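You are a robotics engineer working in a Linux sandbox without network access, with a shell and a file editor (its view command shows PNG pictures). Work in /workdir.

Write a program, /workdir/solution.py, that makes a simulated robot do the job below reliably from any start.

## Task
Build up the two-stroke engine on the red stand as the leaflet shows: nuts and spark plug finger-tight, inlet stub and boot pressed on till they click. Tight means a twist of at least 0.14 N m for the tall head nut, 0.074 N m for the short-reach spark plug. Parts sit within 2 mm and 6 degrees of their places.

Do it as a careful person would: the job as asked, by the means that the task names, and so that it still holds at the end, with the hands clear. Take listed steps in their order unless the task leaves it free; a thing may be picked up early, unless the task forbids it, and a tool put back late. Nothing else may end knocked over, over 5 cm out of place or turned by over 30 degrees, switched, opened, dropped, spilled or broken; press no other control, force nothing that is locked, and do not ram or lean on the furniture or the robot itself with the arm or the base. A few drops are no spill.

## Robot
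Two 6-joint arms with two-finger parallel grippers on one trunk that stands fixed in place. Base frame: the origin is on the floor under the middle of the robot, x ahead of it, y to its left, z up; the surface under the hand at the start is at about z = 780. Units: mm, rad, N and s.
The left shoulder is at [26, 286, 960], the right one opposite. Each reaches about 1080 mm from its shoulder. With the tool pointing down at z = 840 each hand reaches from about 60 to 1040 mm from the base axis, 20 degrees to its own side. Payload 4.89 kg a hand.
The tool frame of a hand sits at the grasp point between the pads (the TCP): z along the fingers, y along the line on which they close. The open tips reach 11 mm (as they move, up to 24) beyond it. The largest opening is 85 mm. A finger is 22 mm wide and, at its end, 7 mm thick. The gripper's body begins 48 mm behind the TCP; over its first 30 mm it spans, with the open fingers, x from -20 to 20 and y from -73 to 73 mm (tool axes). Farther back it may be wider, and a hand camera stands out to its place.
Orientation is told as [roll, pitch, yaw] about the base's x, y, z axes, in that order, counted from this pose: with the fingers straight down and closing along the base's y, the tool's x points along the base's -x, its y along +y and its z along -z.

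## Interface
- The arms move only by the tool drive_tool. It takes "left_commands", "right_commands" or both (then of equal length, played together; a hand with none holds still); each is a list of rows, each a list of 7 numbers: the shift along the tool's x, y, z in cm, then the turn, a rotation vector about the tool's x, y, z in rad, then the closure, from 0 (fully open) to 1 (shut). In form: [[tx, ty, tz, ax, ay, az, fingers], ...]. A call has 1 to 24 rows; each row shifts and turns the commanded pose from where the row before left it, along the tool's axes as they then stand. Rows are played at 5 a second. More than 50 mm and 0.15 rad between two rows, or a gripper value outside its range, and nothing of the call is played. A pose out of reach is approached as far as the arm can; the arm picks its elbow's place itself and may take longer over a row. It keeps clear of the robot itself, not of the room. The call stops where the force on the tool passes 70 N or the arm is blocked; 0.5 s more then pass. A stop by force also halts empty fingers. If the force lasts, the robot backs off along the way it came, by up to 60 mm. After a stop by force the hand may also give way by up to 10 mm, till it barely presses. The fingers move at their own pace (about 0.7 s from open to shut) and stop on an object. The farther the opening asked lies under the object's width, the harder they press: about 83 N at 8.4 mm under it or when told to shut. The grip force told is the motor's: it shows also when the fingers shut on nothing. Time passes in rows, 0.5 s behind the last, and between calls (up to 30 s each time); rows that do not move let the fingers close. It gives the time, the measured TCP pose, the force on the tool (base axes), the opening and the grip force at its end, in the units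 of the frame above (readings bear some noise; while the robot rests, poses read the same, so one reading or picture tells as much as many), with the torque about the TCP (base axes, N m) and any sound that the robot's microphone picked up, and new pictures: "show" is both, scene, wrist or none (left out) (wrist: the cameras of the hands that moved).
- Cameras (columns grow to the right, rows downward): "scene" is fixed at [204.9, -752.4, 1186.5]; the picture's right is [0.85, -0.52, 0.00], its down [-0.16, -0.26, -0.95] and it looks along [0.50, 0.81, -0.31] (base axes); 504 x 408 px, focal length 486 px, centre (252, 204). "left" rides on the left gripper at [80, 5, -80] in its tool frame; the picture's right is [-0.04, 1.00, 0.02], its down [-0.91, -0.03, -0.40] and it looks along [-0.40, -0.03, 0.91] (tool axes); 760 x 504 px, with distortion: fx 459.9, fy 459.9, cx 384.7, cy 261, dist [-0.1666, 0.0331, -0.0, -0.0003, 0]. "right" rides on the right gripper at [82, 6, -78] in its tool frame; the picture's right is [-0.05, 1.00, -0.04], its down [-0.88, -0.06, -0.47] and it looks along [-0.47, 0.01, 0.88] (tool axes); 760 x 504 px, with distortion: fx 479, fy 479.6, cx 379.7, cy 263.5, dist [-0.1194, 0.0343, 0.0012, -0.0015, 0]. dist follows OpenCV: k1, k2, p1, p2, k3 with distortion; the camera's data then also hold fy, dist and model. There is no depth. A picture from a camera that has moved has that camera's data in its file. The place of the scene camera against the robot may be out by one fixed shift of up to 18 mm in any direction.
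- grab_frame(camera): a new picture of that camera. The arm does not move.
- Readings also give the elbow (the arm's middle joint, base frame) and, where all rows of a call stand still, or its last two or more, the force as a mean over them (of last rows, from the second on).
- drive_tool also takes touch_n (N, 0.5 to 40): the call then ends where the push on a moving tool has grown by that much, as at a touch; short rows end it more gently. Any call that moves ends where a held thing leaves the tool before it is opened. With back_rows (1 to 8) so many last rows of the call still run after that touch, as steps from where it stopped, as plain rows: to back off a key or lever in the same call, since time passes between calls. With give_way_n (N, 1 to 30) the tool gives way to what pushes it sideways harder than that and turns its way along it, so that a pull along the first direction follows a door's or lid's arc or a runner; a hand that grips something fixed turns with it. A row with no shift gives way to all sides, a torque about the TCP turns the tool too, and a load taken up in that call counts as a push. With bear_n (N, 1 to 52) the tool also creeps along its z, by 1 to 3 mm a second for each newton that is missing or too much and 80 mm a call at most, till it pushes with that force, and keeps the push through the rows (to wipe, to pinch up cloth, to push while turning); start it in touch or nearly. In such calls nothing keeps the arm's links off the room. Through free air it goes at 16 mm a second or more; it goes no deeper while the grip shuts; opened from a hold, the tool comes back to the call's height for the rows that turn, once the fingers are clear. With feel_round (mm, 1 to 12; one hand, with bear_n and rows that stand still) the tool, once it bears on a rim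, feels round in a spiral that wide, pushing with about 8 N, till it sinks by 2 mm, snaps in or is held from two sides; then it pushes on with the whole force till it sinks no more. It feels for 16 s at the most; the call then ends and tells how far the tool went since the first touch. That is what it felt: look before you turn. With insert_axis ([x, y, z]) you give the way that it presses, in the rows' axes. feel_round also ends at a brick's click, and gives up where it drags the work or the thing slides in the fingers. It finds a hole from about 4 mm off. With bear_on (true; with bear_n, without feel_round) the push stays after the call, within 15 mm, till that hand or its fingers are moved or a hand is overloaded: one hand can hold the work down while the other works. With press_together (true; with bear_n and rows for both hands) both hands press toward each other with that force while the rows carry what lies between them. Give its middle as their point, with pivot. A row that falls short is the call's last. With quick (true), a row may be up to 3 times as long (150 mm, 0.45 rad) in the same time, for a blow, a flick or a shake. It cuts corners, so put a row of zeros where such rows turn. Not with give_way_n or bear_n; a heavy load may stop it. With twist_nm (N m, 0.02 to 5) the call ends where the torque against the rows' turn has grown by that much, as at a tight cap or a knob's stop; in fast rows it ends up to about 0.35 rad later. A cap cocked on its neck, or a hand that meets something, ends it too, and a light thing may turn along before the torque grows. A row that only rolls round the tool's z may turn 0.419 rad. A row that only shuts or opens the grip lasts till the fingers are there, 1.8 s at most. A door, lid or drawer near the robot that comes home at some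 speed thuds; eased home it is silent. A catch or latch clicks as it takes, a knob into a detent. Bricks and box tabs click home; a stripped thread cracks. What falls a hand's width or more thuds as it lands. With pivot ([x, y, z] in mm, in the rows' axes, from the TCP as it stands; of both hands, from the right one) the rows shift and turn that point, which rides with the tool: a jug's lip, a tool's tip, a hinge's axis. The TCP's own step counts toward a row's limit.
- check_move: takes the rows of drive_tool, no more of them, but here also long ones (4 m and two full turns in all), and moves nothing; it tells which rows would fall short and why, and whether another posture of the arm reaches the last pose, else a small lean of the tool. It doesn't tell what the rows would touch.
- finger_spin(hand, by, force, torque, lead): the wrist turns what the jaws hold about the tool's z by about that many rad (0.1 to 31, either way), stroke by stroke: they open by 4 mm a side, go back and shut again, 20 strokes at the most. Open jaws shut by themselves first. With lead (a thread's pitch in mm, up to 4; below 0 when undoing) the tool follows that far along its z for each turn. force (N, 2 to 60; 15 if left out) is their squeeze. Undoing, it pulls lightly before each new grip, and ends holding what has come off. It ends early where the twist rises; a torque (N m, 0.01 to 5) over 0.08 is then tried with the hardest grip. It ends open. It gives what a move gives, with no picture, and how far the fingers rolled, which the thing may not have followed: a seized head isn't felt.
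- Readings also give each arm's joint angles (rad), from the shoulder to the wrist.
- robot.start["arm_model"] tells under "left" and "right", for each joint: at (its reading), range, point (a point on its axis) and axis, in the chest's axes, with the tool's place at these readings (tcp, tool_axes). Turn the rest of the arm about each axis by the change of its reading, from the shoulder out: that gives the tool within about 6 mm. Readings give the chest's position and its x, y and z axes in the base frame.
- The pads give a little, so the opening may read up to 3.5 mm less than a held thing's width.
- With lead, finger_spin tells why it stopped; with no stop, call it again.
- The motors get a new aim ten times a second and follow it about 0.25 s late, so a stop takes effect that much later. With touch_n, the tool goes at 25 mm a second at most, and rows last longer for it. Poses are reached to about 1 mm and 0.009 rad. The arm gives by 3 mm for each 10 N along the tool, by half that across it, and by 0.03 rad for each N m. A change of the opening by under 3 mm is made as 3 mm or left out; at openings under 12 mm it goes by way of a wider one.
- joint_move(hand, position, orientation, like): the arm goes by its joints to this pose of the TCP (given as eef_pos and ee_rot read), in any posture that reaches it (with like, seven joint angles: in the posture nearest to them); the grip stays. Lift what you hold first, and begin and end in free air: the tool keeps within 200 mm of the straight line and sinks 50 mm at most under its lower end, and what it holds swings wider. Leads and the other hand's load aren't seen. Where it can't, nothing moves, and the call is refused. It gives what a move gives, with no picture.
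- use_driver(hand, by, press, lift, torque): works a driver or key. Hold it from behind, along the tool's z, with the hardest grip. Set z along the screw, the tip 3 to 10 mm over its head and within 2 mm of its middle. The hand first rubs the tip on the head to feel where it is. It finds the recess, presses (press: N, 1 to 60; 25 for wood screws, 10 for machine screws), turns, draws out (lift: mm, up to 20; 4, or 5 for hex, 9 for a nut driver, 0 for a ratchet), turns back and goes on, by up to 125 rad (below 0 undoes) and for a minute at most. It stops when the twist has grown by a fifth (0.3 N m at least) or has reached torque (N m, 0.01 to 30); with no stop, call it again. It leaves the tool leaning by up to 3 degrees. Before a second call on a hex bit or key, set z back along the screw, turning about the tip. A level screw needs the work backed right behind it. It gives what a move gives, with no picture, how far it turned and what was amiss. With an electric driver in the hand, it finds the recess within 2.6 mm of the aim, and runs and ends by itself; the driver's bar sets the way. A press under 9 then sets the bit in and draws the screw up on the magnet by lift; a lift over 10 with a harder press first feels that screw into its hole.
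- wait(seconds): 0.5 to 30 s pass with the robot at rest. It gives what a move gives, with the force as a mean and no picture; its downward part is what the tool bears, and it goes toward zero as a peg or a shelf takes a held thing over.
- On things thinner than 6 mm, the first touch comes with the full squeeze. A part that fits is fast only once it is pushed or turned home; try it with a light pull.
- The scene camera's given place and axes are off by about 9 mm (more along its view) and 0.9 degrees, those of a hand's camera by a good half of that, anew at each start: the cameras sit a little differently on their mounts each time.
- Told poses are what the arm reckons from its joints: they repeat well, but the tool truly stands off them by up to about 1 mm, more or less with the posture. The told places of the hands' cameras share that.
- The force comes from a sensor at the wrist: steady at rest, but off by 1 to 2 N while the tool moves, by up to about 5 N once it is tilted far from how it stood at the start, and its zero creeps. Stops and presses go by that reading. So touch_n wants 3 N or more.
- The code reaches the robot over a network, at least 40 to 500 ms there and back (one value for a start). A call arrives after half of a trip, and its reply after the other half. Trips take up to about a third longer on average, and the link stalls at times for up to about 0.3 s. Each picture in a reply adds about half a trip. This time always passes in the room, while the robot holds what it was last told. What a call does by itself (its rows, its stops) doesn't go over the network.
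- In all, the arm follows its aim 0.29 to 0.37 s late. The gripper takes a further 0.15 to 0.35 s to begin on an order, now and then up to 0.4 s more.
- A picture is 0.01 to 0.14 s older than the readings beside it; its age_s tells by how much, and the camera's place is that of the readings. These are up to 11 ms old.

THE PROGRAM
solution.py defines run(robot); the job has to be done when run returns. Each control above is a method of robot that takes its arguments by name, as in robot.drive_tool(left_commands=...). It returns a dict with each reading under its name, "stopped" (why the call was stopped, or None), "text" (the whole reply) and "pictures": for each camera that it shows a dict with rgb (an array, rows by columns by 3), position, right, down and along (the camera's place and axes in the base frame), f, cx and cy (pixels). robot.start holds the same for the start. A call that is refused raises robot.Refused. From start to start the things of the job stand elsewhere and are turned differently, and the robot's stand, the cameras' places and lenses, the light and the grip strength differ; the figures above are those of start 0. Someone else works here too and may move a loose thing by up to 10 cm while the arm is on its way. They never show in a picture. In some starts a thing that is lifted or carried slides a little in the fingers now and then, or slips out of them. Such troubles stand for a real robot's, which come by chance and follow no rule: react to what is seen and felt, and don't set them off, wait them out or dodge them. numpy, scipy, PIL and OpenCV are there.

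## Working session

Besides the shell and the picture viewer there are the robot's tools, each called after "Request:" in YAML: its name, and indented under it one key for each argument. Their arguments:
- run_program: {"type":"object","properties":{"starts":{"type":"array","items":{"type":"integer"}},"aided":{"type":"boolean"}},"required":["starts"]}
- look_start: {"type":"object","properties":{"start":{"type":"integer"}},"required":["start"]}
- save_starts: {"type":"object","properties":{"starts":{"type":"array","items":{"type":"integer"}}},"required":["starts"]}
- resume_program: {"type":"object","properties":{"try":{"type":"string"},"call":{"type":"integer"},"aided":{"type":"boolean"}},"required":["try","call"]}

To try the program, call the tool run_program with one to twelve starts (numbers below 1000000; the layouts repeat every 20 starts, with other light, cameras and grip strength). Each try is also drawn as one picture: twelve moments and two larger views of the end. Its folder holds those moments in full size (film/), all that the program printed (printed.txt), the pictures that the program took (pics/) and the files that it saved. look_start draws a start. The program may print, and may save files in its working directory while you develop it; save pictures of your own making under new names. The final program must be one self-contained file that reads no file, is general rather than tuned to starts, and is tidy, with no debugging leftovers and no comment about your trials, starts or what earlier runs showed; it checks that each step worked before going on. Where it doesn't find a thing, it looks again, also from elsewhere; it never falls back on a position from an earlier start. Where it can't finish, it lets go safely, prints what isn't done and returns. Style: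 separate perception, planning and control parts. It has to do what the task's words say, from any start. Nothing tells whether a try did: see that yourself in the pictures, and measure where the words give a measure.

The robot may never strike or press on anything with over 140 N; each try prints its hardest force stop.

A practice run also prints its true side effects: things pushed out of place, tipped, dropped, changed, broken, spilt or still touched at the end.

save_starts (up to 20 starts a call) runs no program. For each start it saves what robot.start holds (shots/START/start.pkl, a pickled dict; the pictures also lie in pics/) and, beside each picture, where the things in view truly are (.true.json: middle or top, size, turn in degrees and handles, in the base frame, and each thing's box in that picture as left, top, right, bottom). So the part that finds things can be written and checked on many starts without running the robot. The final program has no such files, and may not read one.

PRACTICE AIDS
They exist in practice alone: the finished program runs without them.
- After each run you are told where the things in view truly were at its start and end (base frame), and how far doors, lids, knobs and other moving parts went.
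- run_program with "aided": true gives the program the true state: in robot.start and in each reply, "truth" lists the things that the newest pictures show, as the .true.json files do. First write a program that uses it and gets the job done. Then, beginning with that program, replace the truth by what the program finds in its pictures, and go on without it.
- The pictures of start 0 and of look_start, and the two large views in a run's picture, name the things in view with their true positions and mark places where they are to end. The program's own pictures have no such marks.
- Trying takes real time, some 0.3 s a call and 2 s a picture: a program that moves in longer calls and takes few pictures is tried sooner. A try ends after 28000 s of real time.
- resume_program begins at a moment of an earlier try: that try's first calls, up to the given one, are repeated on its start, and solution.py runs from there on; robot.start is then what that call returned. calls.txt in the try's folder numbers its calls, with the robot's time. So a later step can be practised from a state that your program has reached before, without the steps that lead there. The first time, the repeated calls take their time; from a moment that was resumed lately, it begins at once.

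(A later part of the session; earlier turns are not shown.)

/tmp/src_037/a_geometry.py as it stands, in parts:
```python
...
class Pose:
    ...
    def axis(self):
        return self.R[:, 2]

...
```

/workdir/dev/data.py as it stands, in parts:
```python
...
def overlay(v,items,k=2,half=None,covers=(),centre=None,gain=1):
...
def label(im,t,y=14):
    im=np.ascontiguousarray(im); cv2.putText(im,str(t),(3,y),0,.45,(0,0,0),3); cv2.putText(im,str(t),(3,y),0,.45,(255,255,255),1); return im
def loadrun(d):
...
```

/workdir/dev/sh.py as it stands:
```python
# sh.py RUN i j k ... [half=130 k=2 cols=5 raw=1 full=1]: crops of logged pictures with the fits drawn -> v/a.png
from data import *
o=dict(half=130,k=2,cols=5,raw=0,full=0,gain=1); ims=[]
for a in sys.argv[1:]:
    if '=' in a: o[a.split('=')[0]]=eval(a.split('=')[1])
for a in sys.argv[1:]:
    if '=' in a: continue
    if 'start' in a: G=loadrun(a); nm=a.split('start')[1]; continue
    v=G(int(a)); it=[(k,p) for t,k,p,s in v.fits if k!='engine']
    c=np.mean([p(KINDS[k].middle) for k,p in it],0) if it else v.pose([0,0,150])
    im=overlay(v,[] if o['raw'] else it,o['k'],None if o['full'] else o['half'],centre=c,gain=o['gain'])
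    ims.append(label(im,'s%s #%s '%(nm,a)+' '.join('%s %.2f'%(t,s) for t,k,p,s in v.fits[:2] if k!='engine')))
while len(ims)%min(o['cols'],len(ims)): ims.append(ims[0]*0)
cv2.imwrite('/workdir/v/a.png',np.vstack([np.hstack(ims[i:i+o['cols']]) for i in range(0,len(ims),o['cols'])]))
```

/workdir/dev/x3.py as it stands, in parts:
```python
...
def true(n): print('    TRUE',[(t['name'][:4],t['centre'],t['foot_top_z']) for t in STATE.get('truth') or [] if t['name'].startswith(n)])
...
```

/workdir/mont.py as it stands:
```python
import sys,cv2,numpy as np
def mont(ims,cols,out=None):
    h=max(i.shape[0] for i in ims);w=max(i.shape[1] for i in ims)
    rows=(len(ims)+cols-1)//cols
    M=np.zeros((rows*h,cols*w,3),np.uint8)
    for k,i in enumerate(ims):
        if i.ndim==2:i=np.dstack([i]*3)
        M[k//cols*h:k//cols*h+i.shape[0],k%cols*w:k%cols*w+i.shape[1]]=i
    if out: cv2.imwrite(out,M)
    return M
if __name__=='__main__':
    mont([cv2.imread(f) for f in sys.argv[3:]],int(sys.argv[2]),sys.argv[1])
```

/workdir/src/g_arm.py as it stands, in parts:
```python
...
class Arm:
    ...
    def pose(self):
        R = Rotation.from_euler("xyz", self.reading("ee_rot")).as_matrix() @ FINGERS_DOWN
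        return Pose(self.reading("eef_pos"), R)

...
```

View /workdir/runs/039_start254/film.png

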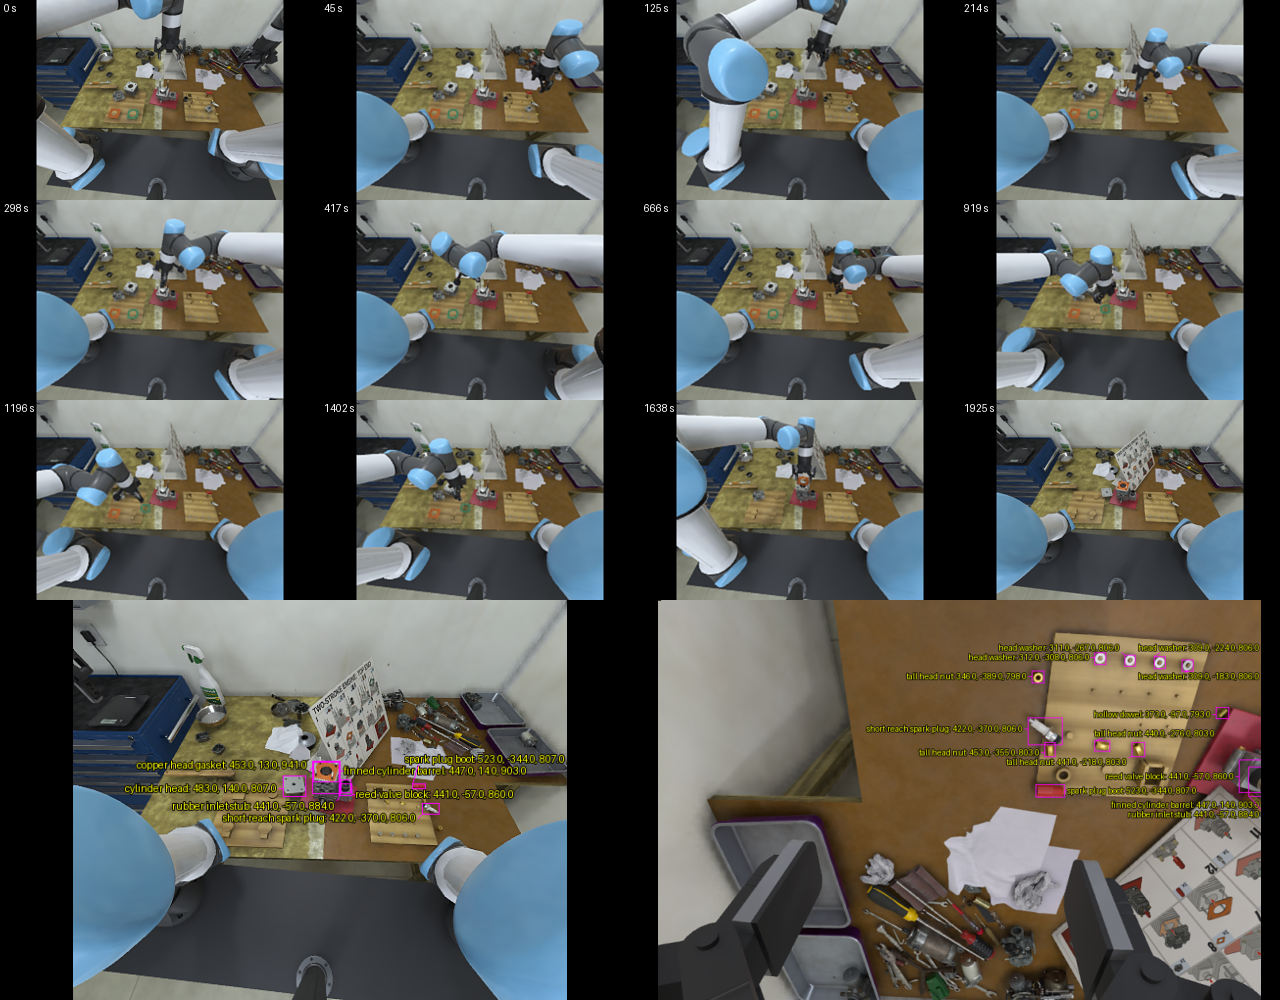

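```bash
cd /workdir; cat src/f_room.py; sed -n '/^class Kind/,/^class Thing/p' src/c_shapes.py | head -40; grep -n "Kind(" -A2 src/c_shapes.py | cut -c1-170 | sed -n 1,80p
```

```text
# =====================================================================================
# Planning: room for the hand
# =====================================================================================

class Relief:
    """The heights of all that stands on the bench, on a square grid round a centre."""

    def __init__(self, table_z, bodies, centre, cell, known=None, cells=1200):
        self.cell, self.origin = cell, centre[:2] - cell * cells / 2
        heights = np.full((cells, cells), table_z, np.float32)
        for corners in sorted((pose(c) for shape, pose in bodies for c in shape.corners), key=lambda c: c[:, 2].max()):
            self._fill(heights, corners, corners[:, 2].max())
        if known is not None:
            # Away from the ground that has been looked over, tall things may stand.
            away = cv2.distanceTransform(self._fill(np.ones((cells, cells), np.uint8), known, 0), cv2.DIST_L2, 3)
            heights = np.maximum(heights, np.float32(table_z) + np.clip(2 * (away * cell - 90), 0, 300))
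        self._grown = {0: heights}

    def _fill(self, image, points, value):
        outline = np.round((points[:, :2] - self.origin) / self.cell * 16).astype(np.int32)
        return cv2.fillConvexPoly(image, cv2.convexHull(outline), float(value), shift=4)

    def heights(self, points, margin=0):
        """The height under each point, with every outline grown (or shrunk) by the margin."""
        if margin not in self._grown:
            size = 2 * round(abs(margin) / self.cell) + 1
            form = cv2.MORPH_ELLIPSE if size < 60 else cv2.MORPH_RECT
            reshape = cv2.dilate if margin > 0 else cv2.erode
            self._grown[margin] = reshape(self._grown[0], cv2.getStructuringElement(form, (size, size)))
        heights = self._grown[margin]
        columns, rows = np.clip(np.round((points[:, :2] - self.origin) / self.cell), 0, len(heights) - 1).astype(int).T
        return heights[rows, columns]

    def rise(self, points, margin=0):
        """How far the points would have to be raised to be clear."""
        return float(np.max(self.heights(points, margin) - points[:, 2]))


def box_points(low, high, spacing):
    points = np.array(list(product(*(np.linspace(a, b, int((b - a) / spacing) + 2) for a, b in zip(low, high)))))
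    return points[(np.isclose(points, low) | np.isclose(points, high)).any(1)]


@lru_cache(maxsize=None)
def hand_points(width):
    """Points on the gripper and its camera, in the tool's frame."""
    finger = np.vstack([box_points((-half, near, back), (half, far, tip), spacing)
                        for (half, near, far, back, tip), spacing in zip(finger_boxes(width), (2, 2.5, 4, 4))])
    bevel = np.abs(finger[:, 0]) + finger[:, 2] > tip_reach(width) + 9.4
    link = np.linspace((width / 2 + 31, tip_reach(width) - 47), (62 + 7 * width / OPEN, -61 - 27 * width / OPEN), 14)
    finger = np.vstack([finger[~bevel], [(x, y, z) for x in range(-14, 15, 4) for y, z in link]])
    body = [np.c_[disc(78, sides=60), np.full(60, z)] for z in range(-80, -200, -8)]
    return np.vstack([finger, finger * [1, -1, 1], *body, box_points((40, -22, -120), (66, 22, -92), 4),
                      box_points((64, -24, -115), (108, 28, -66), 4)])


def arm_points(linkage, pose, width):
    return np.vstack([pose(hand_points(round(width))), linkage.knuckles(pose)])


def route(linkage, relief, start, goal, width, carried):
    """Poses that lead up, across and down to the goal, well over all that stands in between."""
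    level = 18 + max(pose.p[2] + relief.rise(np.vstack([arm_points(linkage, pose, width), pose(carried)]), 16)
                     for pose in [start, *linkage.between(start, goal, 15.0)])
    return [pose.shifted(UP * max(0.0, level - pose.p[2])) for pose in (start, goal)] + [goal]


def viewpoints(linkage, relief, camera, target, distance, angles, covers):
    """Free tool poses from which the camera sees the target past the covers, one for each yaw and lean that can be had."""
    outward = heading(target - linkage.base)
    for yaw, lean in angles:
        R = tool_axes(outward + yaw, lean)
        for factor in (1.0, 1.12, 1.25, 1.4):
            pose = Pose(target - R @ camera(unit([0, -0.12, 1]) * distance * factor), R)
            if linkage.reaches(pose) and relief.rise(arm_points(linkage, pose, OPEN), 16) < -10:
                if not covered(target[None], pose(camera.p), covers)[0]:
                    yield pose
                break


class Kind:
    """What the things of one sort look like, and how they may be found."""
    name: str
    shape: Shape
    tint: tuple                 # redness and yellowness
    step: float                 # how finely it has to be searched for
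    sure: float                 # score from which it counts as found
    folds: int = 0              # into how many like sectors it parts round its axis; 0 if it is round
    tilts: tuple = (0,)         # degrees from upright at which it can rest
    sides: tuple = (0, 0)       # for each of these, degrees round its axis to the side that is then down
    perches: tuple = (0,)       # heights over the ground at which it rests
    twists: tuple = ()          # degrees round its axis that leave it looking nearly the same
    waist: float = 0.0          # height about which it looks nearly the same end for end; 0 if there is none

    @cached_property
    def height(self):
        return self.shape.skin[:, 2].max()

    @cached_property
    def radius(self):
        return norm(self.shape.skin[:, :2]).max()

    @property
    def middle(self):
        return UP * self.height / 2


GREY, BRASS, WOOD = (0.02, 0.06), (0.2, 0.62), (0.2, 0.42)
CRANKCASE = Kind("crankcase", crankcase_shape(), GREY, 9, 0.5, 1)
TRAY = Kind("tray", tray_shape(), WOOD, 9, 0.45, 2, twists=(180,))
RACK = Kind("rack", rack_shape(), WOOD, 9, 0.45, 1)
TRESTLE = Kind("trestle", Shape(3.0).solid(slab(26, 84), 0, 24, ""), WOOD, 9, 0.45, 2)    # under each gasket
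REED = Kind("reed block", reed_shape(), GREY, 5, 0.5, 2, (0, 54, 72, 130, 138, 180), (0, 0, 90, 0, 90, 0),
            twists=(90,), waist=27)
STUB = Kind("inlet stub", stub_shape(), (0.07, 0.13), 4, 0.5, 0, (0, 90), waist=16)
DOWEL = Kind("dowel", tube_shape(9.7, 6.4, 14, 1.2), BRASS, 2.5, 0.48, 0, (0, 90))
BASE_GASKET = Kind("base gasket", plate_shape(76, 10, 1.2, 10.6, 49), (-0.38, 0.11), 6, 0.55, 4, perches=(5, 24))
BARREL = Kind("barrel", barrel_shape(), GREY, 6, 0.5, 1, perches=(0, 9), twists=(90, 180, 270))
HEAD_GASKET = Kind("head gasket", plate_shape(76, 10, 1.2, 7, 41.5), (0.55, 0.62), 6, 0.55, 4, perches=(5, 24))
HEAD = Kind("head", head_shape(), GREY, 5, 0.42, 2, perches=(5, 20), twists=(90,))
247:CRANKCASE = Kind("crankcase", crankcase_shape(), GREY, 9, 0.5, 1)
248:TRAY = Kind("tray", tray_shape(), WOOD, 9, 0.45, 2, twists=(180,))
249:RACK = Kind("rack", rack_shape(), WOOD, 9, 0.45, 1)
250:TRESTLE = Kind("trestle", Shape(3.0).solid(slab(26, 84), 0, 24, ""), WOOD, 9, 0.45, 2)    # under each gasket
251:REED = Kind("reed block", reed_shape(), GREY, 5, 0.5, 2, (0, 54, 72, 130, 138, 180), (0, 0, 90, 0, 90, 0),
252-            twists=(90,), waist=27)
253:STUB = Kind("inlet stub", stub_shape(), (0.07, 0.13), 4, 0.5, 0, (0, 90), waist=16)
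254:DOWEL = Kind("dowel", tube_shape(9.7, 6.4, 14, 1.2), BRASS, 2.5, 0.48, 0, (0, 90))
255:BASE_GASKET = Kind("base gasket", plate_shape(76, 10, 1.2, 10.6, 49), (-0.38, 0.11), 6, 0.55, 4, perches=(5, 24))
256:BARREL = Kind("barrel", barrel_shape(), GREY, 6, 0.5, 1, perches=(0, 9), twists=(90, 180, 270))
257:HEAD_GASKET = Kind("head gasket", plate_shape(76, 10, 1.2, 7, 41.5), (0.55, 0.62), 6, 0.55, 4, perches=(5, 24))
258:HEAD = Kind("head", head_shape(), GREY, 5, 0.42, 2, perches=(5, 20), twists=(90,))
259:WASHER = Kind("washer", Shape(1.2).solid(disc(15), 0, 1.6, "top").mark(disc(6.8), 1.6), GREY, 3, 0.55, perches=(0, 9))
260:NUT = Kind("nut", nut_shape(), BRASS, 3, 0.375, 0, (0, 91.5), twists=(30,), waist=9.8)
261:PLUG = Kind("spark plug", plug_shape(), GREY, 4, 0.38, 0, (0, 90), twists=(30,), waist=30.5)
262:BOOT = Kind("boot", boot_shape(), (1.45, 0.55), 4, 0.42, 0, (0, 90), waist=22)
263-GASKETS = (BASE_GASKET, HEAD_GASKET)
264-PERCHES = {WASHER: (TRAY, [FLAT_PEG, *WASHER_POSTS]), **{kind: (kind, [(0, 0, 24)]) for kind in GASKETS}}
```

```bash
cd /workdir/dev; python3 sh.py 039_start254 0 216 219 220 221 224 raw=1 full=1 cols=3 k=1; python3 -c "
import cv2
a=cv2.imread('../v/a.png'); cv2.imwrite('../v/a.png',cv2.resize(a,None,fx=.66,fy=.66,interpolation=cv2.INTER_AREA))"
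```

```text
(no output)
```

View /workdir/v/a.png

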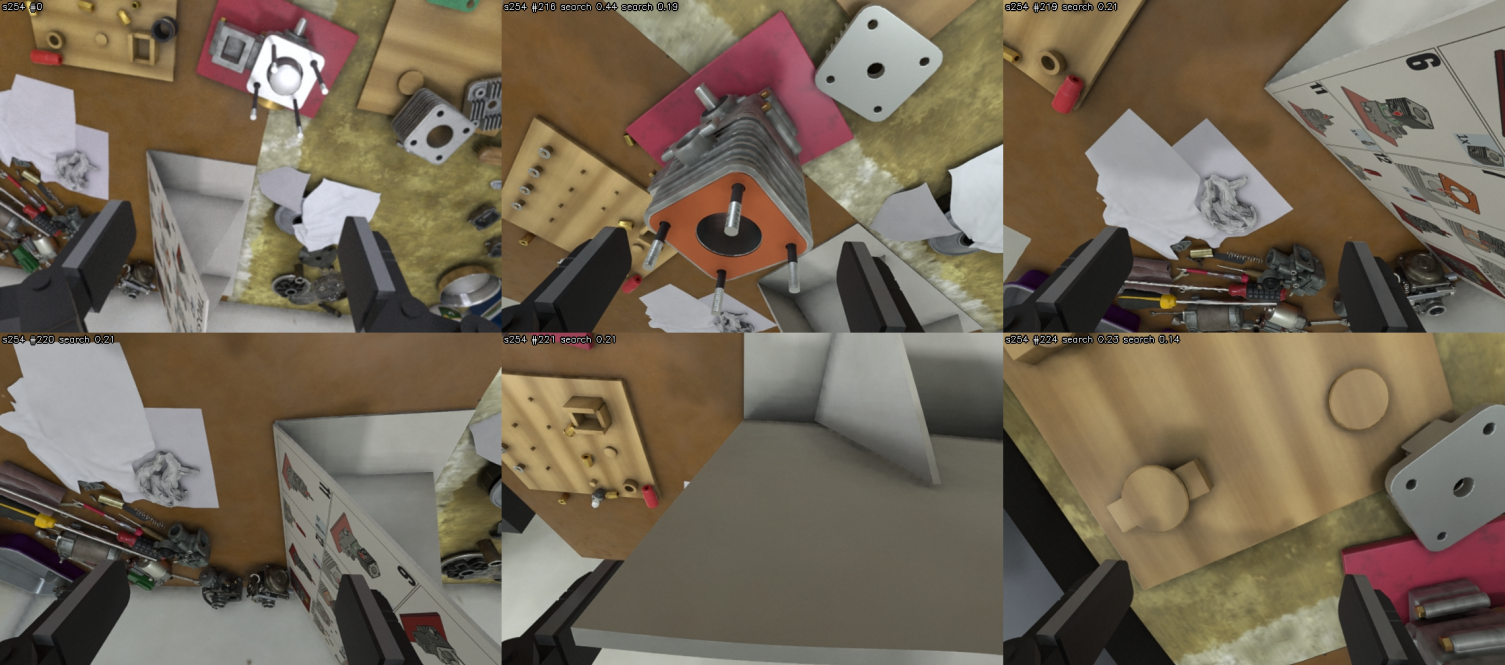

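```bash
cd /workdir; python3 - <<'E'
import json,glob
for s in range(20):
    T={}
    for f in glob.glob(f'shots/{s}/pics/*.true.json')+glob.glob(f'shots/{s}/*.true.json'):
        d=json.load(open(f)); d=d if isinstance(d,list) else d.get('things',d)
        for t in d: T[t['name']+str(t.get('centre') or t.get('middle'))]=t
    if s==0: print(list(T.values())[0]); print(sorted({t['name'] for t in T.values()}))
    e=[t for t in T.values() if 'crankcase' in t['name']]
    tall=[(t['name'][:18],t['centre'],t['foot_top_z'][1]) for t in T.values() if t.get('foot_top_z') and t['foot_top_z'][1]>990]
    print(s,e and e[0]['centre'],tall)
E
```

```text
{'name': 'reed valve block', 'centre': [718.0, -296.0, 807.0], 'size': [38.0, 43.0, 38.0], 'yaw': 49.0, 'tilt': 0, 'foot_top_z': [788.0, 826.0], 'box': [-12, 324, 26, 366]}
['copper head gasket', 'cylinder head', 'finned cylinder barrel', 'green base gasket', 'head washer', 'hollow dowel', 'reed valve block', 'rubber inlet stub', 'tall head nut']
0 [] []
1 [] []
2 [] []
3 [] []
4 [] []
5 [] []
6 [502.0, -6.0, 866.0] []
7 [] []
8 [] []
9 [] []
10 [] []
11 [] []
12 [] []
13 [] []
14 [451.0, 0.0, 879.0] []
15 [] []
16 [] []
17 [] []
18 [] []
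19 [] []
```

```bash
cd /workdir; ls shots/14/pics; python3 - <<'E'
import cv2,numpy as np,json,glob
ims=[]
for s in (14,0,12,6,10,17):
    f=glob.glob(f'shots/{s}/pics/*scene.png')[0]; im=cv2.imread(f); c=json.load(open(f.replace('.png','.json')))
    if s==14: print(c)
    ims.append(im)
cv2.imwrite('v/a.png',np.vstack([np.hstack(ims[:3]),np.hstack(ims[3:])]))
E
```

```text
000_left.json
000_left.png
000_left.true.json
000_right.json
000_right.png
000_right.true.json
000_scene.json
000_scene.png
000_scene.true.json
{'position': [1.2, 5.1, 1468.0], 'right': [0.0584, -0.9983, 0.0], 'down': [-0.8334, -0.0488, -0.5505], 'along': [0.5496, 0.0322, -0.8348], 'f': 214.2, 'cx': 252.0, 'cy': 204.0, 'age_s': 0.026}
```

View /workdir/v/a.png

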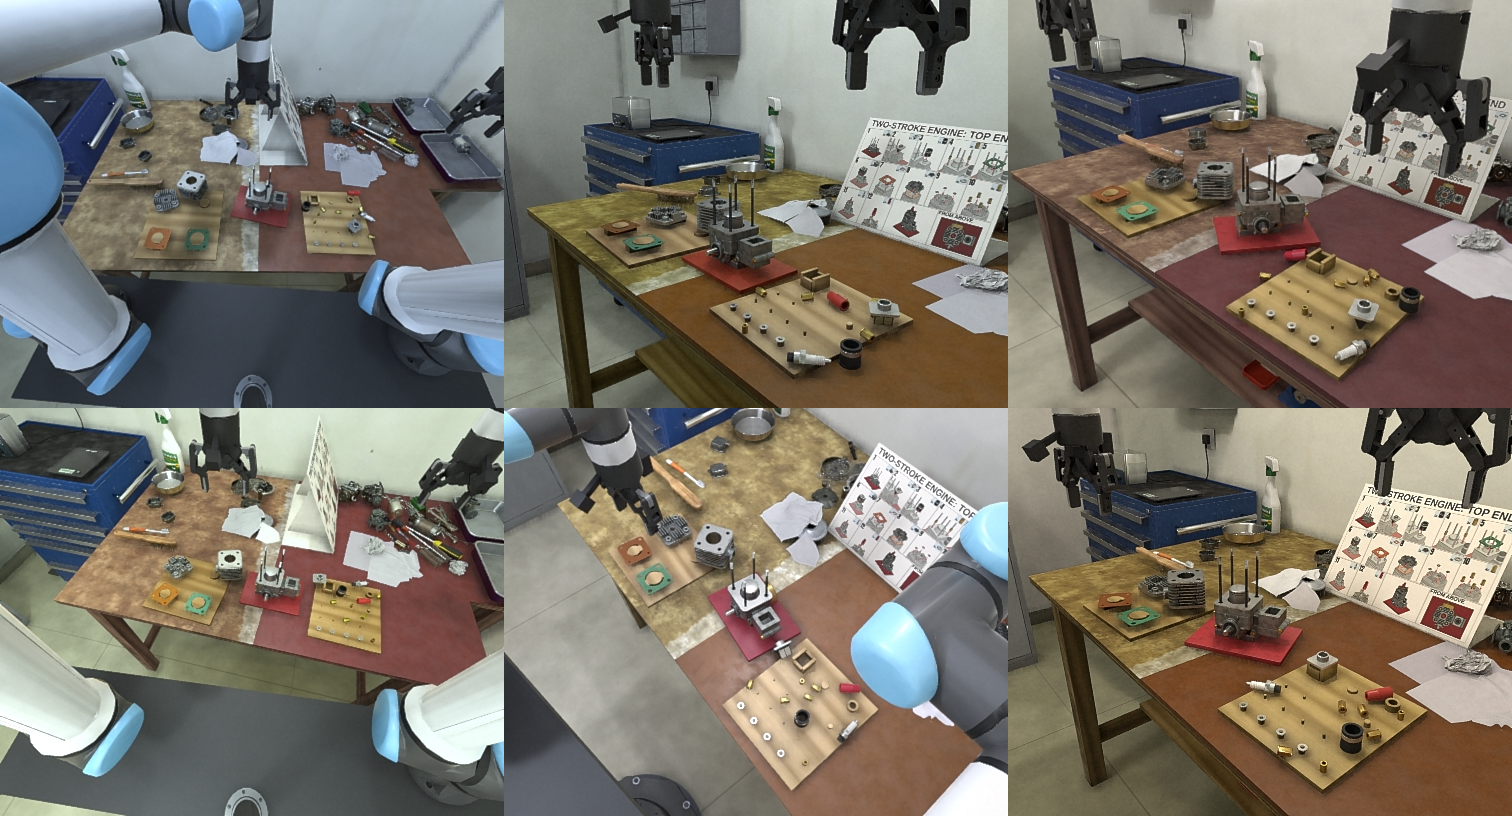

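```bash
cd /workdir/dev; cat data.py | head -60; python3 - <<'E'
from data import *
import json
def ray(s,u,v):
    c=json.load(open(f'/workdir/shots/{s}/pics/000_scene.json')); d=np.array(c['along'])+(u-c['cx'])/c['f']*np.array(c['right'])+(v-c['cy'])/c['f']*np.array(c['down']); return np.array(c['position']),d
def onz(s,u,v,z): p,d=ray(s,u,v); return p+d*(z-p[2])/d[2]
print('14 foot',onz(14,307,165,787).round(),onz(14,259,166,787).round(),'top',[onz(14,273,35,z).round() for z in (1040,1080,1120,1160)])
print('6 foot',onz(6,335,552-408,780).round(),onz(6,283,549-408,780).round(),'top',[onz(6,322,416-408,z).round() for z in (1040,1080,1120,1160)])
print('0 foot',onz(0,829-504,220,780).round(),onz(0,1000-504,266,780).round(),'top',[onz(0,870-504,117,z).round() for z in (980,1010,1040)])
G=loadrun('039_start254')
for i in (219,220,221,222): print(i,G(i).pose.p.round(),G(i).pose.axis.round(2))
E
```

```text
import glob,pickle,sys,os,time,json
sys.path.insert(0,'/workdir')
from mont import mont
for f in sorted(glob.glob('/workdir/src/*.py')): exec(compile(open(f).read(),f,'exec'))
KINDS={k.name:k for k in list(globals().values()) if isinstance(k,Kind)}; SHAPES={n:k.shape for n,k in KINDS.items()}
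np.set_printoptions(precision=2,suppress=True,linewidth=170)
def survey(s):
    d=[x for x in glob.glob(f'/workdir/runs/00[567]_start{s}')][0]
    L=pickle.load(open(d+'/log.pkl','rb')); fs=sorted(glob.glob(d+'/pics/*.png'))[3:]
    M={'left':Mount(),'right':Mount()}; out=[]
    for e,f in zip(L['log'],fs):
        assert e['side'] in f
        v=View(dict(e['cam'],rgb=cv2.imread(f)[:,:,::-1]),M[e['side']]); v.tag=e['tag']; v.side=e['side']; v.read=e['read']; v.target=e['target']
        v.tool=Pose(np.array(e['read'][v.side+'_eef_pos']),Rotation.from_euler('xyz',e['read'][v.side+'_ee_rot']).as_matrix()@FINGERS_DOWN)
        if 'mask_hand' in globals(): mask_hand(v,v.tool,85)
        out.append(v)
    cf=f'/workdir/dev/cal/{s}.pkl'
    if os.path.exists(cf):
        for k,(p,R) in pickle.load(open(cf,'rb')).items(): M[k].error=Pose(p,R)
    return out,L['truth']
def scale_of(T):
    nom={'finn':(84,97,79),'gree':(76,76),'cyli':(84,84,24),'reed':(40,46,40),'rubb':(31,31,32)}
    a=np.array([(x,n) for t in T for x,n in zip(t.get('size',()),nom.get(t['name'][:4],()))]); return a[:,0]@a[:,1]/(a[:,1]@a[:,1])
def rect(v,pose,z,x0,x1,y0,y1,k=4,grid=10):
    X,Y=np.meshgrid(np.arange(x0,x1,1/k),np.arange(y1,y0,-1/k))
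    im=sample(v.rgb,v.project(pose(np.dstack([X,Y,X*0+z]))),cv2.INTER_CUBIC,cv2.BORDER_CONSTANT)[:,:,::-1].copy()
    for x in range(-300,300,grid):
        for y in range(-300,300,grid): cv2.circle(im,(int((x-x0)*k),int((y1-y)*k)),2 if x==0 or y==0 else 1,(0,255,0) if x*y else (255,0,0),-1)
    return im
def tpose(T,name,i=0):
    t=[t for t in T if t['name'].startswith(name)][i]
    return Pose(np.array([*t['centre'][:2],t['foot_top_z'][0]]),turn_z(np.radians(t['yaw'])),scale_of(T))
def runview(f,mount):
    return View(dict(json.load(open(f+'.json')),rgb=cv2.imread(f+'.png')[:,:,::-1]),mount)
def overlay(v,items,k=2,half=None,covers=(),centre=None,gain=1):
    im=cv2.resize(v.rgb[:,:,::-1],None,fx=k,fy=k,interpolation=cv2.INTER_CUBIC); allp=[]
    if gain!=1: im=cv2.convertScaleAbs(im,alpha=gain)
    for sh,po in items:
        sh=SHAPES[sh] if isinstance(sh,str) else sh
        _,px,n=visible_edges(sh,po,v,covers); allp.append(v.project(po(sh.edges[:,0].mean(0))))
        if not len(px): continue
        o,c=edge_offsets(v,px,n,2.)
        for p,g in zip(px,c*np.exp(-.5*o*o/.81)): cv2.circle(im,tuple(np.round(((p+.5)*k-.5)*8).astype(int)),7,(0,255,0) if g>.4 else (255,0,255),-1,cv2.LINE_AA,3)
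    if half:
        c=(np.mean(allp,0) if centre is None else v.project(centre))*k
        im=cv2.warpAffine(im,np.array([[1,0,round(half-c[0])],[0,1,round(half-c[1])]],float),(2*half,2*half))
    return im
def label(im,t,y=14):
    im=np.ascontiguousarray(im); cv2.putText(im,str(t),(3,y),0,.45,(0,0,0),3); cv2.putText(im,str(t),(3,y),0,.45,(255,255,255),1); return im
def loadrun(d):
    d=glob.glob(f'/workdir/runs/{d}')[0]
    L=pickle.load(open(d+'/log.pkl','rb')); fs=[f for f in glob.glob(d+'/pics/*.png') if 'scene' not in f and '/000_' not in f]
    fs.sort(key=lambda f:int(os.path.basename(f).split('_')[0]))
    M={'left':Mount(),'right':Mount()}
    for k,t in L['mounts'].items(): M[k].error=Pose(*t)
    def get(i):
        e,f=L['log'][i],fs[i]; assert e['side'] in f
        v=runview(f[:-4],M[e['side']]); v.side=e['side']; v.tool=Pose(*e['tool']); v.width=e['width']; v.e=e; v.file=f; v.i=i
        v.fits=[(t,k,Pose(*p),sc) for t,k,p,sc in e['fits']]
        mask_hand(v,v.tool,v.width); return v
14 foot [ 665. -194.  787.] [647.  13. 787.] top [array([1297.,  -24., 1040.]), array([1176.,  -21., 1080.]), array([1055.,  -19., 1120.]), array([ 934.,  -16., 1160.])]
6 foot [ 736. -225.  780.] [727. -21. 780.] top [array([1247., -124., 1040.]), array([1129., -111., 1080.]), array([1012.,  -98., 1120.]), array([ 895.,  -86., 1160.])]
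0 foot [954. 118. 780.] [1067. -264.  780.] top [array([1312.,  363.,  980.]), array([1151.,  201., 1010.]), array([ 990.,   39., 1040.])]
219 [ 620. -130. 1075.] [ 0.34 -0.39 -0.86]
220 [ 505. -179. 1027.] [ 0.77 -0.1  -0.63]
221 [ 682.   12. 1074.] [ 0.04 -0.77 -0.63]
222 [330. 201. 980.] [ 0.22  0.18 -0.96]
```

```bash
cd /workdir
sed -n '21,33p;98,113p' runs/039_start257/printed.txt | cut -c1-150 | grep -v "^      "; sed -n '161,171p' runs/039_start255/printed.txt | cut -c1-150; sed -n '136,147p' runs/039_start248/printed.txt | cut -c1-150
```

```text
  FORCED DROP reed block [ 782. -168.  924.] engine [ 73.  -1. 148.]
  the held thing left the tool
    follow 0.71 [0.16 0.09 0.  ] 0.05
    seat #26 0.14 [-0.77 -0.45 15.99] y-0.2 t0.1
  search #30 re85(787,-166,864) re44(788,21,803)
  search close #33 re83(787,-165,864)
  search #37 re52(745,-307,803) re44(752,-322,819)
  search #41 re52(786,67,798)
  search #45 re57(422,-302,783) re31(583,-463,801)
  search #49 re43(736,-306,806)
  search #53 re52(738,-314,800) re43(868,-416,794)
  GIVEN UP the reed block is not found
    TRUE [('reed', [787.0, -166.0, 864.0], [833.0, 894.0])]
  FORCED DROP dowel [ 800. -122. 1013.] engine [ 35.  29. 236.]
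  the held thing left the tool
    follow 0.63 [ 0.16 -0.03  0.  ] 0.03
    seat #114 0.13 [ 0.07 -0.12 76.24] y1.6 t0.0
  search #118 do71(838,44,782) do61(717,-314,806)
  search #122 do80(511,-383,781) do67(733,-304,807)
  search close #125 do88(510,-385,788)
  search #129 do62(775,11,789) do53(843,-205,790)
  search #133 do69(731,-514,786) do69(608,-491,785)
  search #137 do88(677,-435,785) do70(635,-475,787)
  search close #140 do75(678,-435,786)
  search #144 do80(665,-404,788) do78(685,-431,787)
  search close #147 do36(654,-410,791)
  search close #150 do81(677,-435,786)
  GIVEN UP the dowel is not found
    TRUE [('holl', [809.0, -140.0, 792.0], [785.0, 799.0]), ('holl', [727.0, -76.0, 869.0], [861.0, 876.0])]
  FORCED DROP head [ 620.   76. 1024.] engine [ -0. -33. 242.]
  the held thing left the tool
    follow 0.42 [ 0.1   0.19 -0.  ] 0.13
    seat #77 0.16 [-0.18 -0.41  0.24] y0.5 t0.4
  search #81 he34(651,90,961) he29(645,86,973)
  search #85 he51(642,113,881) he43(735,588,822)
  search #89 he50(646,87,974) he35(637,80,955)
  search #93 he30(628,183,798) he14(620,141,865)
  search #97 he38(643,128,851) he37(648,190,805)
  search #101 he30(744,568,810) he18(714,512,798)
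    TRUE [('cyli', [647.0, 86.0, 976.0], [944.0, 1009.0])]
  FORCED DROP barrel [ 659.  246. 1076.] engine [-208.   94.  284.]
  the held thing left the tool
    follow 0.54 [ 0.17  0.04 -0.  ] 0.06
    seat #90 0.12 [-0.14  0.23 16.23] y0.1 t0.9
  search #94 ba55(827,318,822)
  search #98 ba31(514,273,816)
  search #102 ba144(379,-172,827) ba32(449,160,827)
  search close #105 ba25(370,-180,819)
  search #109 
  search #113 ba17(595,243,820)
  search #117 ba33(811,305,817) ba17(559,273,809)
    TRUE [('finn', [857.0, 310.0, 814.0], [772.0, 857.0])]
```

```bash
cd /workdir/dev; python3 - <<'E'
from data import *
ims=[]
for run,c,ids,k in (('039_start257',(787,-166,864),(31,33),1),('039_start257',(809,-140,792),(115,116,118),2.5),('039_start255',(647,86,976),(78,80),.8),('039_start248',(857,310,814),(91,93),1),('039_start243',(731,-197,790),(235,236,237),1.5),('039_start254',(374,-96,792),(43,44,45),2),('039_start244',(700,1,966),(106,107,108),1)):
    G=loadrun(run)
    for i in ids:
        v=G(i); ims.append(label(overlay(v,[(k_,p) for t,k_,p,s in v.fits if k_!='engine'][:1],k,125,centre=np.array(c,float)),run[9:]+' #%d'%i))
cv2.imwrite('/workdir/v/a.png',np.vstack([np.hstack(ims[i:i+6]) for i in range(0,len(ims),6)]))
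E
```

```text
(no output)
```

View /workdir/v/a.png

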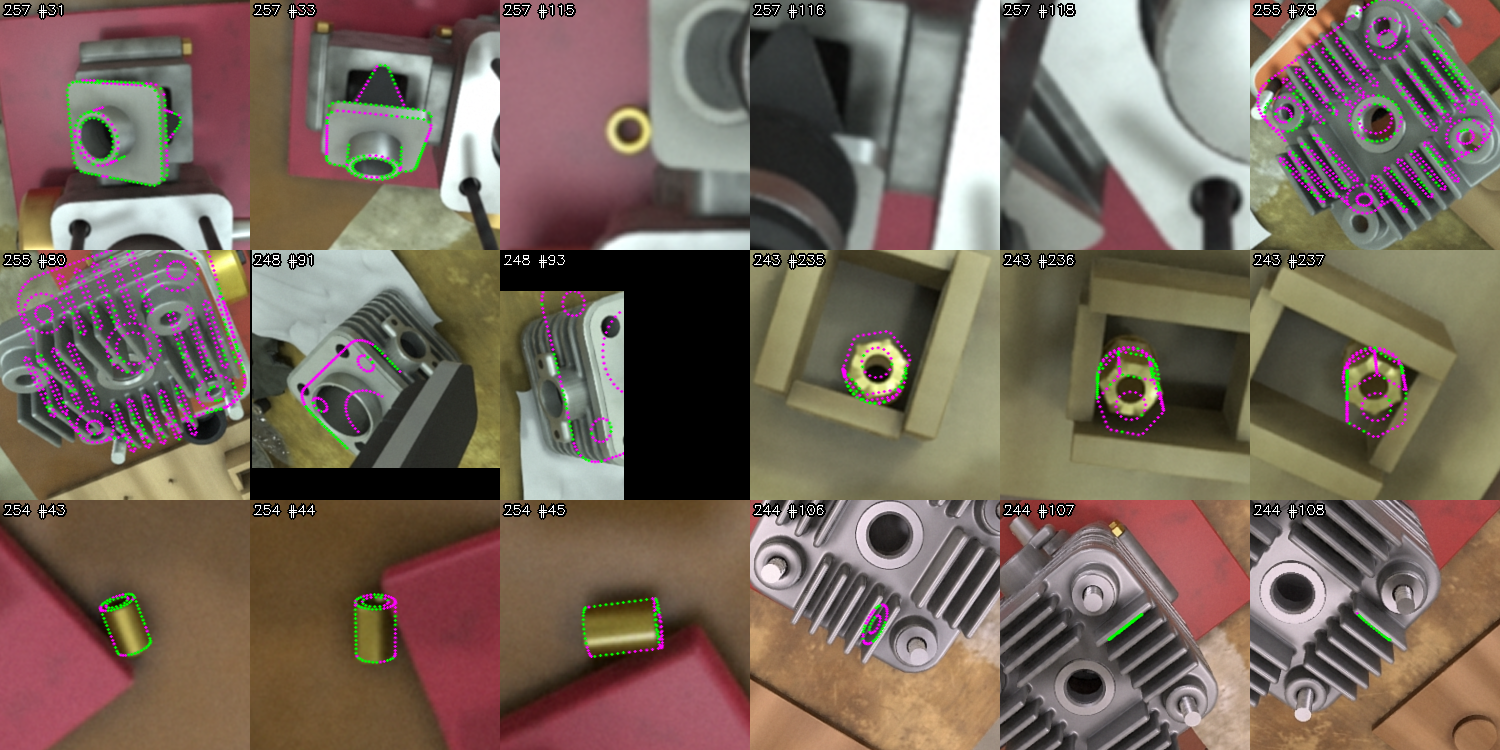

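```bash
cd /workdir/dev; sed -n 60,90p data.py; cat t49.py; cat two.sh; grep -n "def search" -B1 -A12 dbg.py; grep -n "truth" dbg.py
```

```text
        mask_hand(v,v.tool,v.width); return v
    get.L=L; get.n=len(L['log']); get.dir=d
    return get
def benchof(get,k):
    R=get.L['states'][k]; b=Bench(Pose(*R['engine'])); b.fitted={STEPS[i]:Pose(*p) for i,p in R['fitted']}
    b.boards={KINDS[n]:Thing(KINDS[n],Pose(*p)) for n,p in R['boards']}; b.loose=[Thing(KINDS[n],Pose(*p),.6) for n,p in get.L['states'][min(get.L['states'])]['loose']]; b.boards.pop(TRESTLE,0)
    if all(map(b.of_kind,GASKETS)): b.place_rack()
    b.loose=[Thing(KINDS[n],Pose(*p),.6) for n,p in R['loose']]; return b
# close looks at true and false finds (run 038)
from data import *
out=[]
for d in sorted(glob.glob('/workdir/runs/038*'))[int(sys.argv[1])::2]:
    G=loadrun(os.path.basename(d)); groups={}
    for i,e in enumerate(G.L['log']):
        for t,k,p,s in e['fits']:
            if t in('true','false'): groups.setdefault((t,k,tuple(p[0])),[Thing(KINDS[k],Pose(*p),s),[]])[1].append(i)
    line={'true':[],'false':[]}
    for (tag,k,_),(t,ii) in groups.items():
        b=benchof(G,0); b.loose=[x for x in b.loose if not(x.kind is t.kind and norm(x.middle-t.middle)<1)]
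        V=[G(i) for i in ii]; t0=time.time()
        r=b.search({t.kind:1},t.middle,24,V,[t.pose]); dt=time.time()-t0
        r=r[0] if r else replace(t,score=0)
        line[tag].append('%s#%d %.0f>%.0f'%(k[:2],ii[0],100*t.sureness,100*r.sureness)+('(%.0fmm)'%norm(r.middle-t.middle) if tag=='true' and norm(r.middle-t.middle)>1.5 else ''))
        out.append((os.path.basename(d),tag,k,ii,(r.pose.p,r.pose.R,r.pose.scale),r.score))
    print(d[-3:],'t%.0f'%dt,'T',*line['true']); print('    F',*[x for x in line['false'] if int(x.split('>')[1])>65],flush=True)
pickle.dump(out,open('/tmp/t49_%s.pkl'%sys.argv[1],'wb'))
#!/bin/bash
export OMP_NUM_THREADS=1 OPENBLAS_NUM_THREADS=1; cd /workdir/dev
python3 $1 0 > /tmp/a 2>&1 &  python3 $1 1 > /tmp/b 2>&1; wait; cat /tmp/a /tmp/b
19:    v.log=dict(side=a.side,tool=(a.pose.p,a.pose.R),width=a.width,fits=[],tag='',t=a.reply['time_s'],step=STATE.get('step',-1),truth=STATE.get('truth')); LOG.append(v.log)
50:wrapf(None,'exhaust_side',lambda r,b,t,V:print('  exhaust',len(V),'%.0f lead %.0f'%(np.degrees(r[0].yaw),r[1]),[x['yaw'] for x in STATE.get('truth') or [] if x['name'][:4]=='finn']))
73:            if n=='grab_frame': STATE['truth']=r.get('truth')
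```

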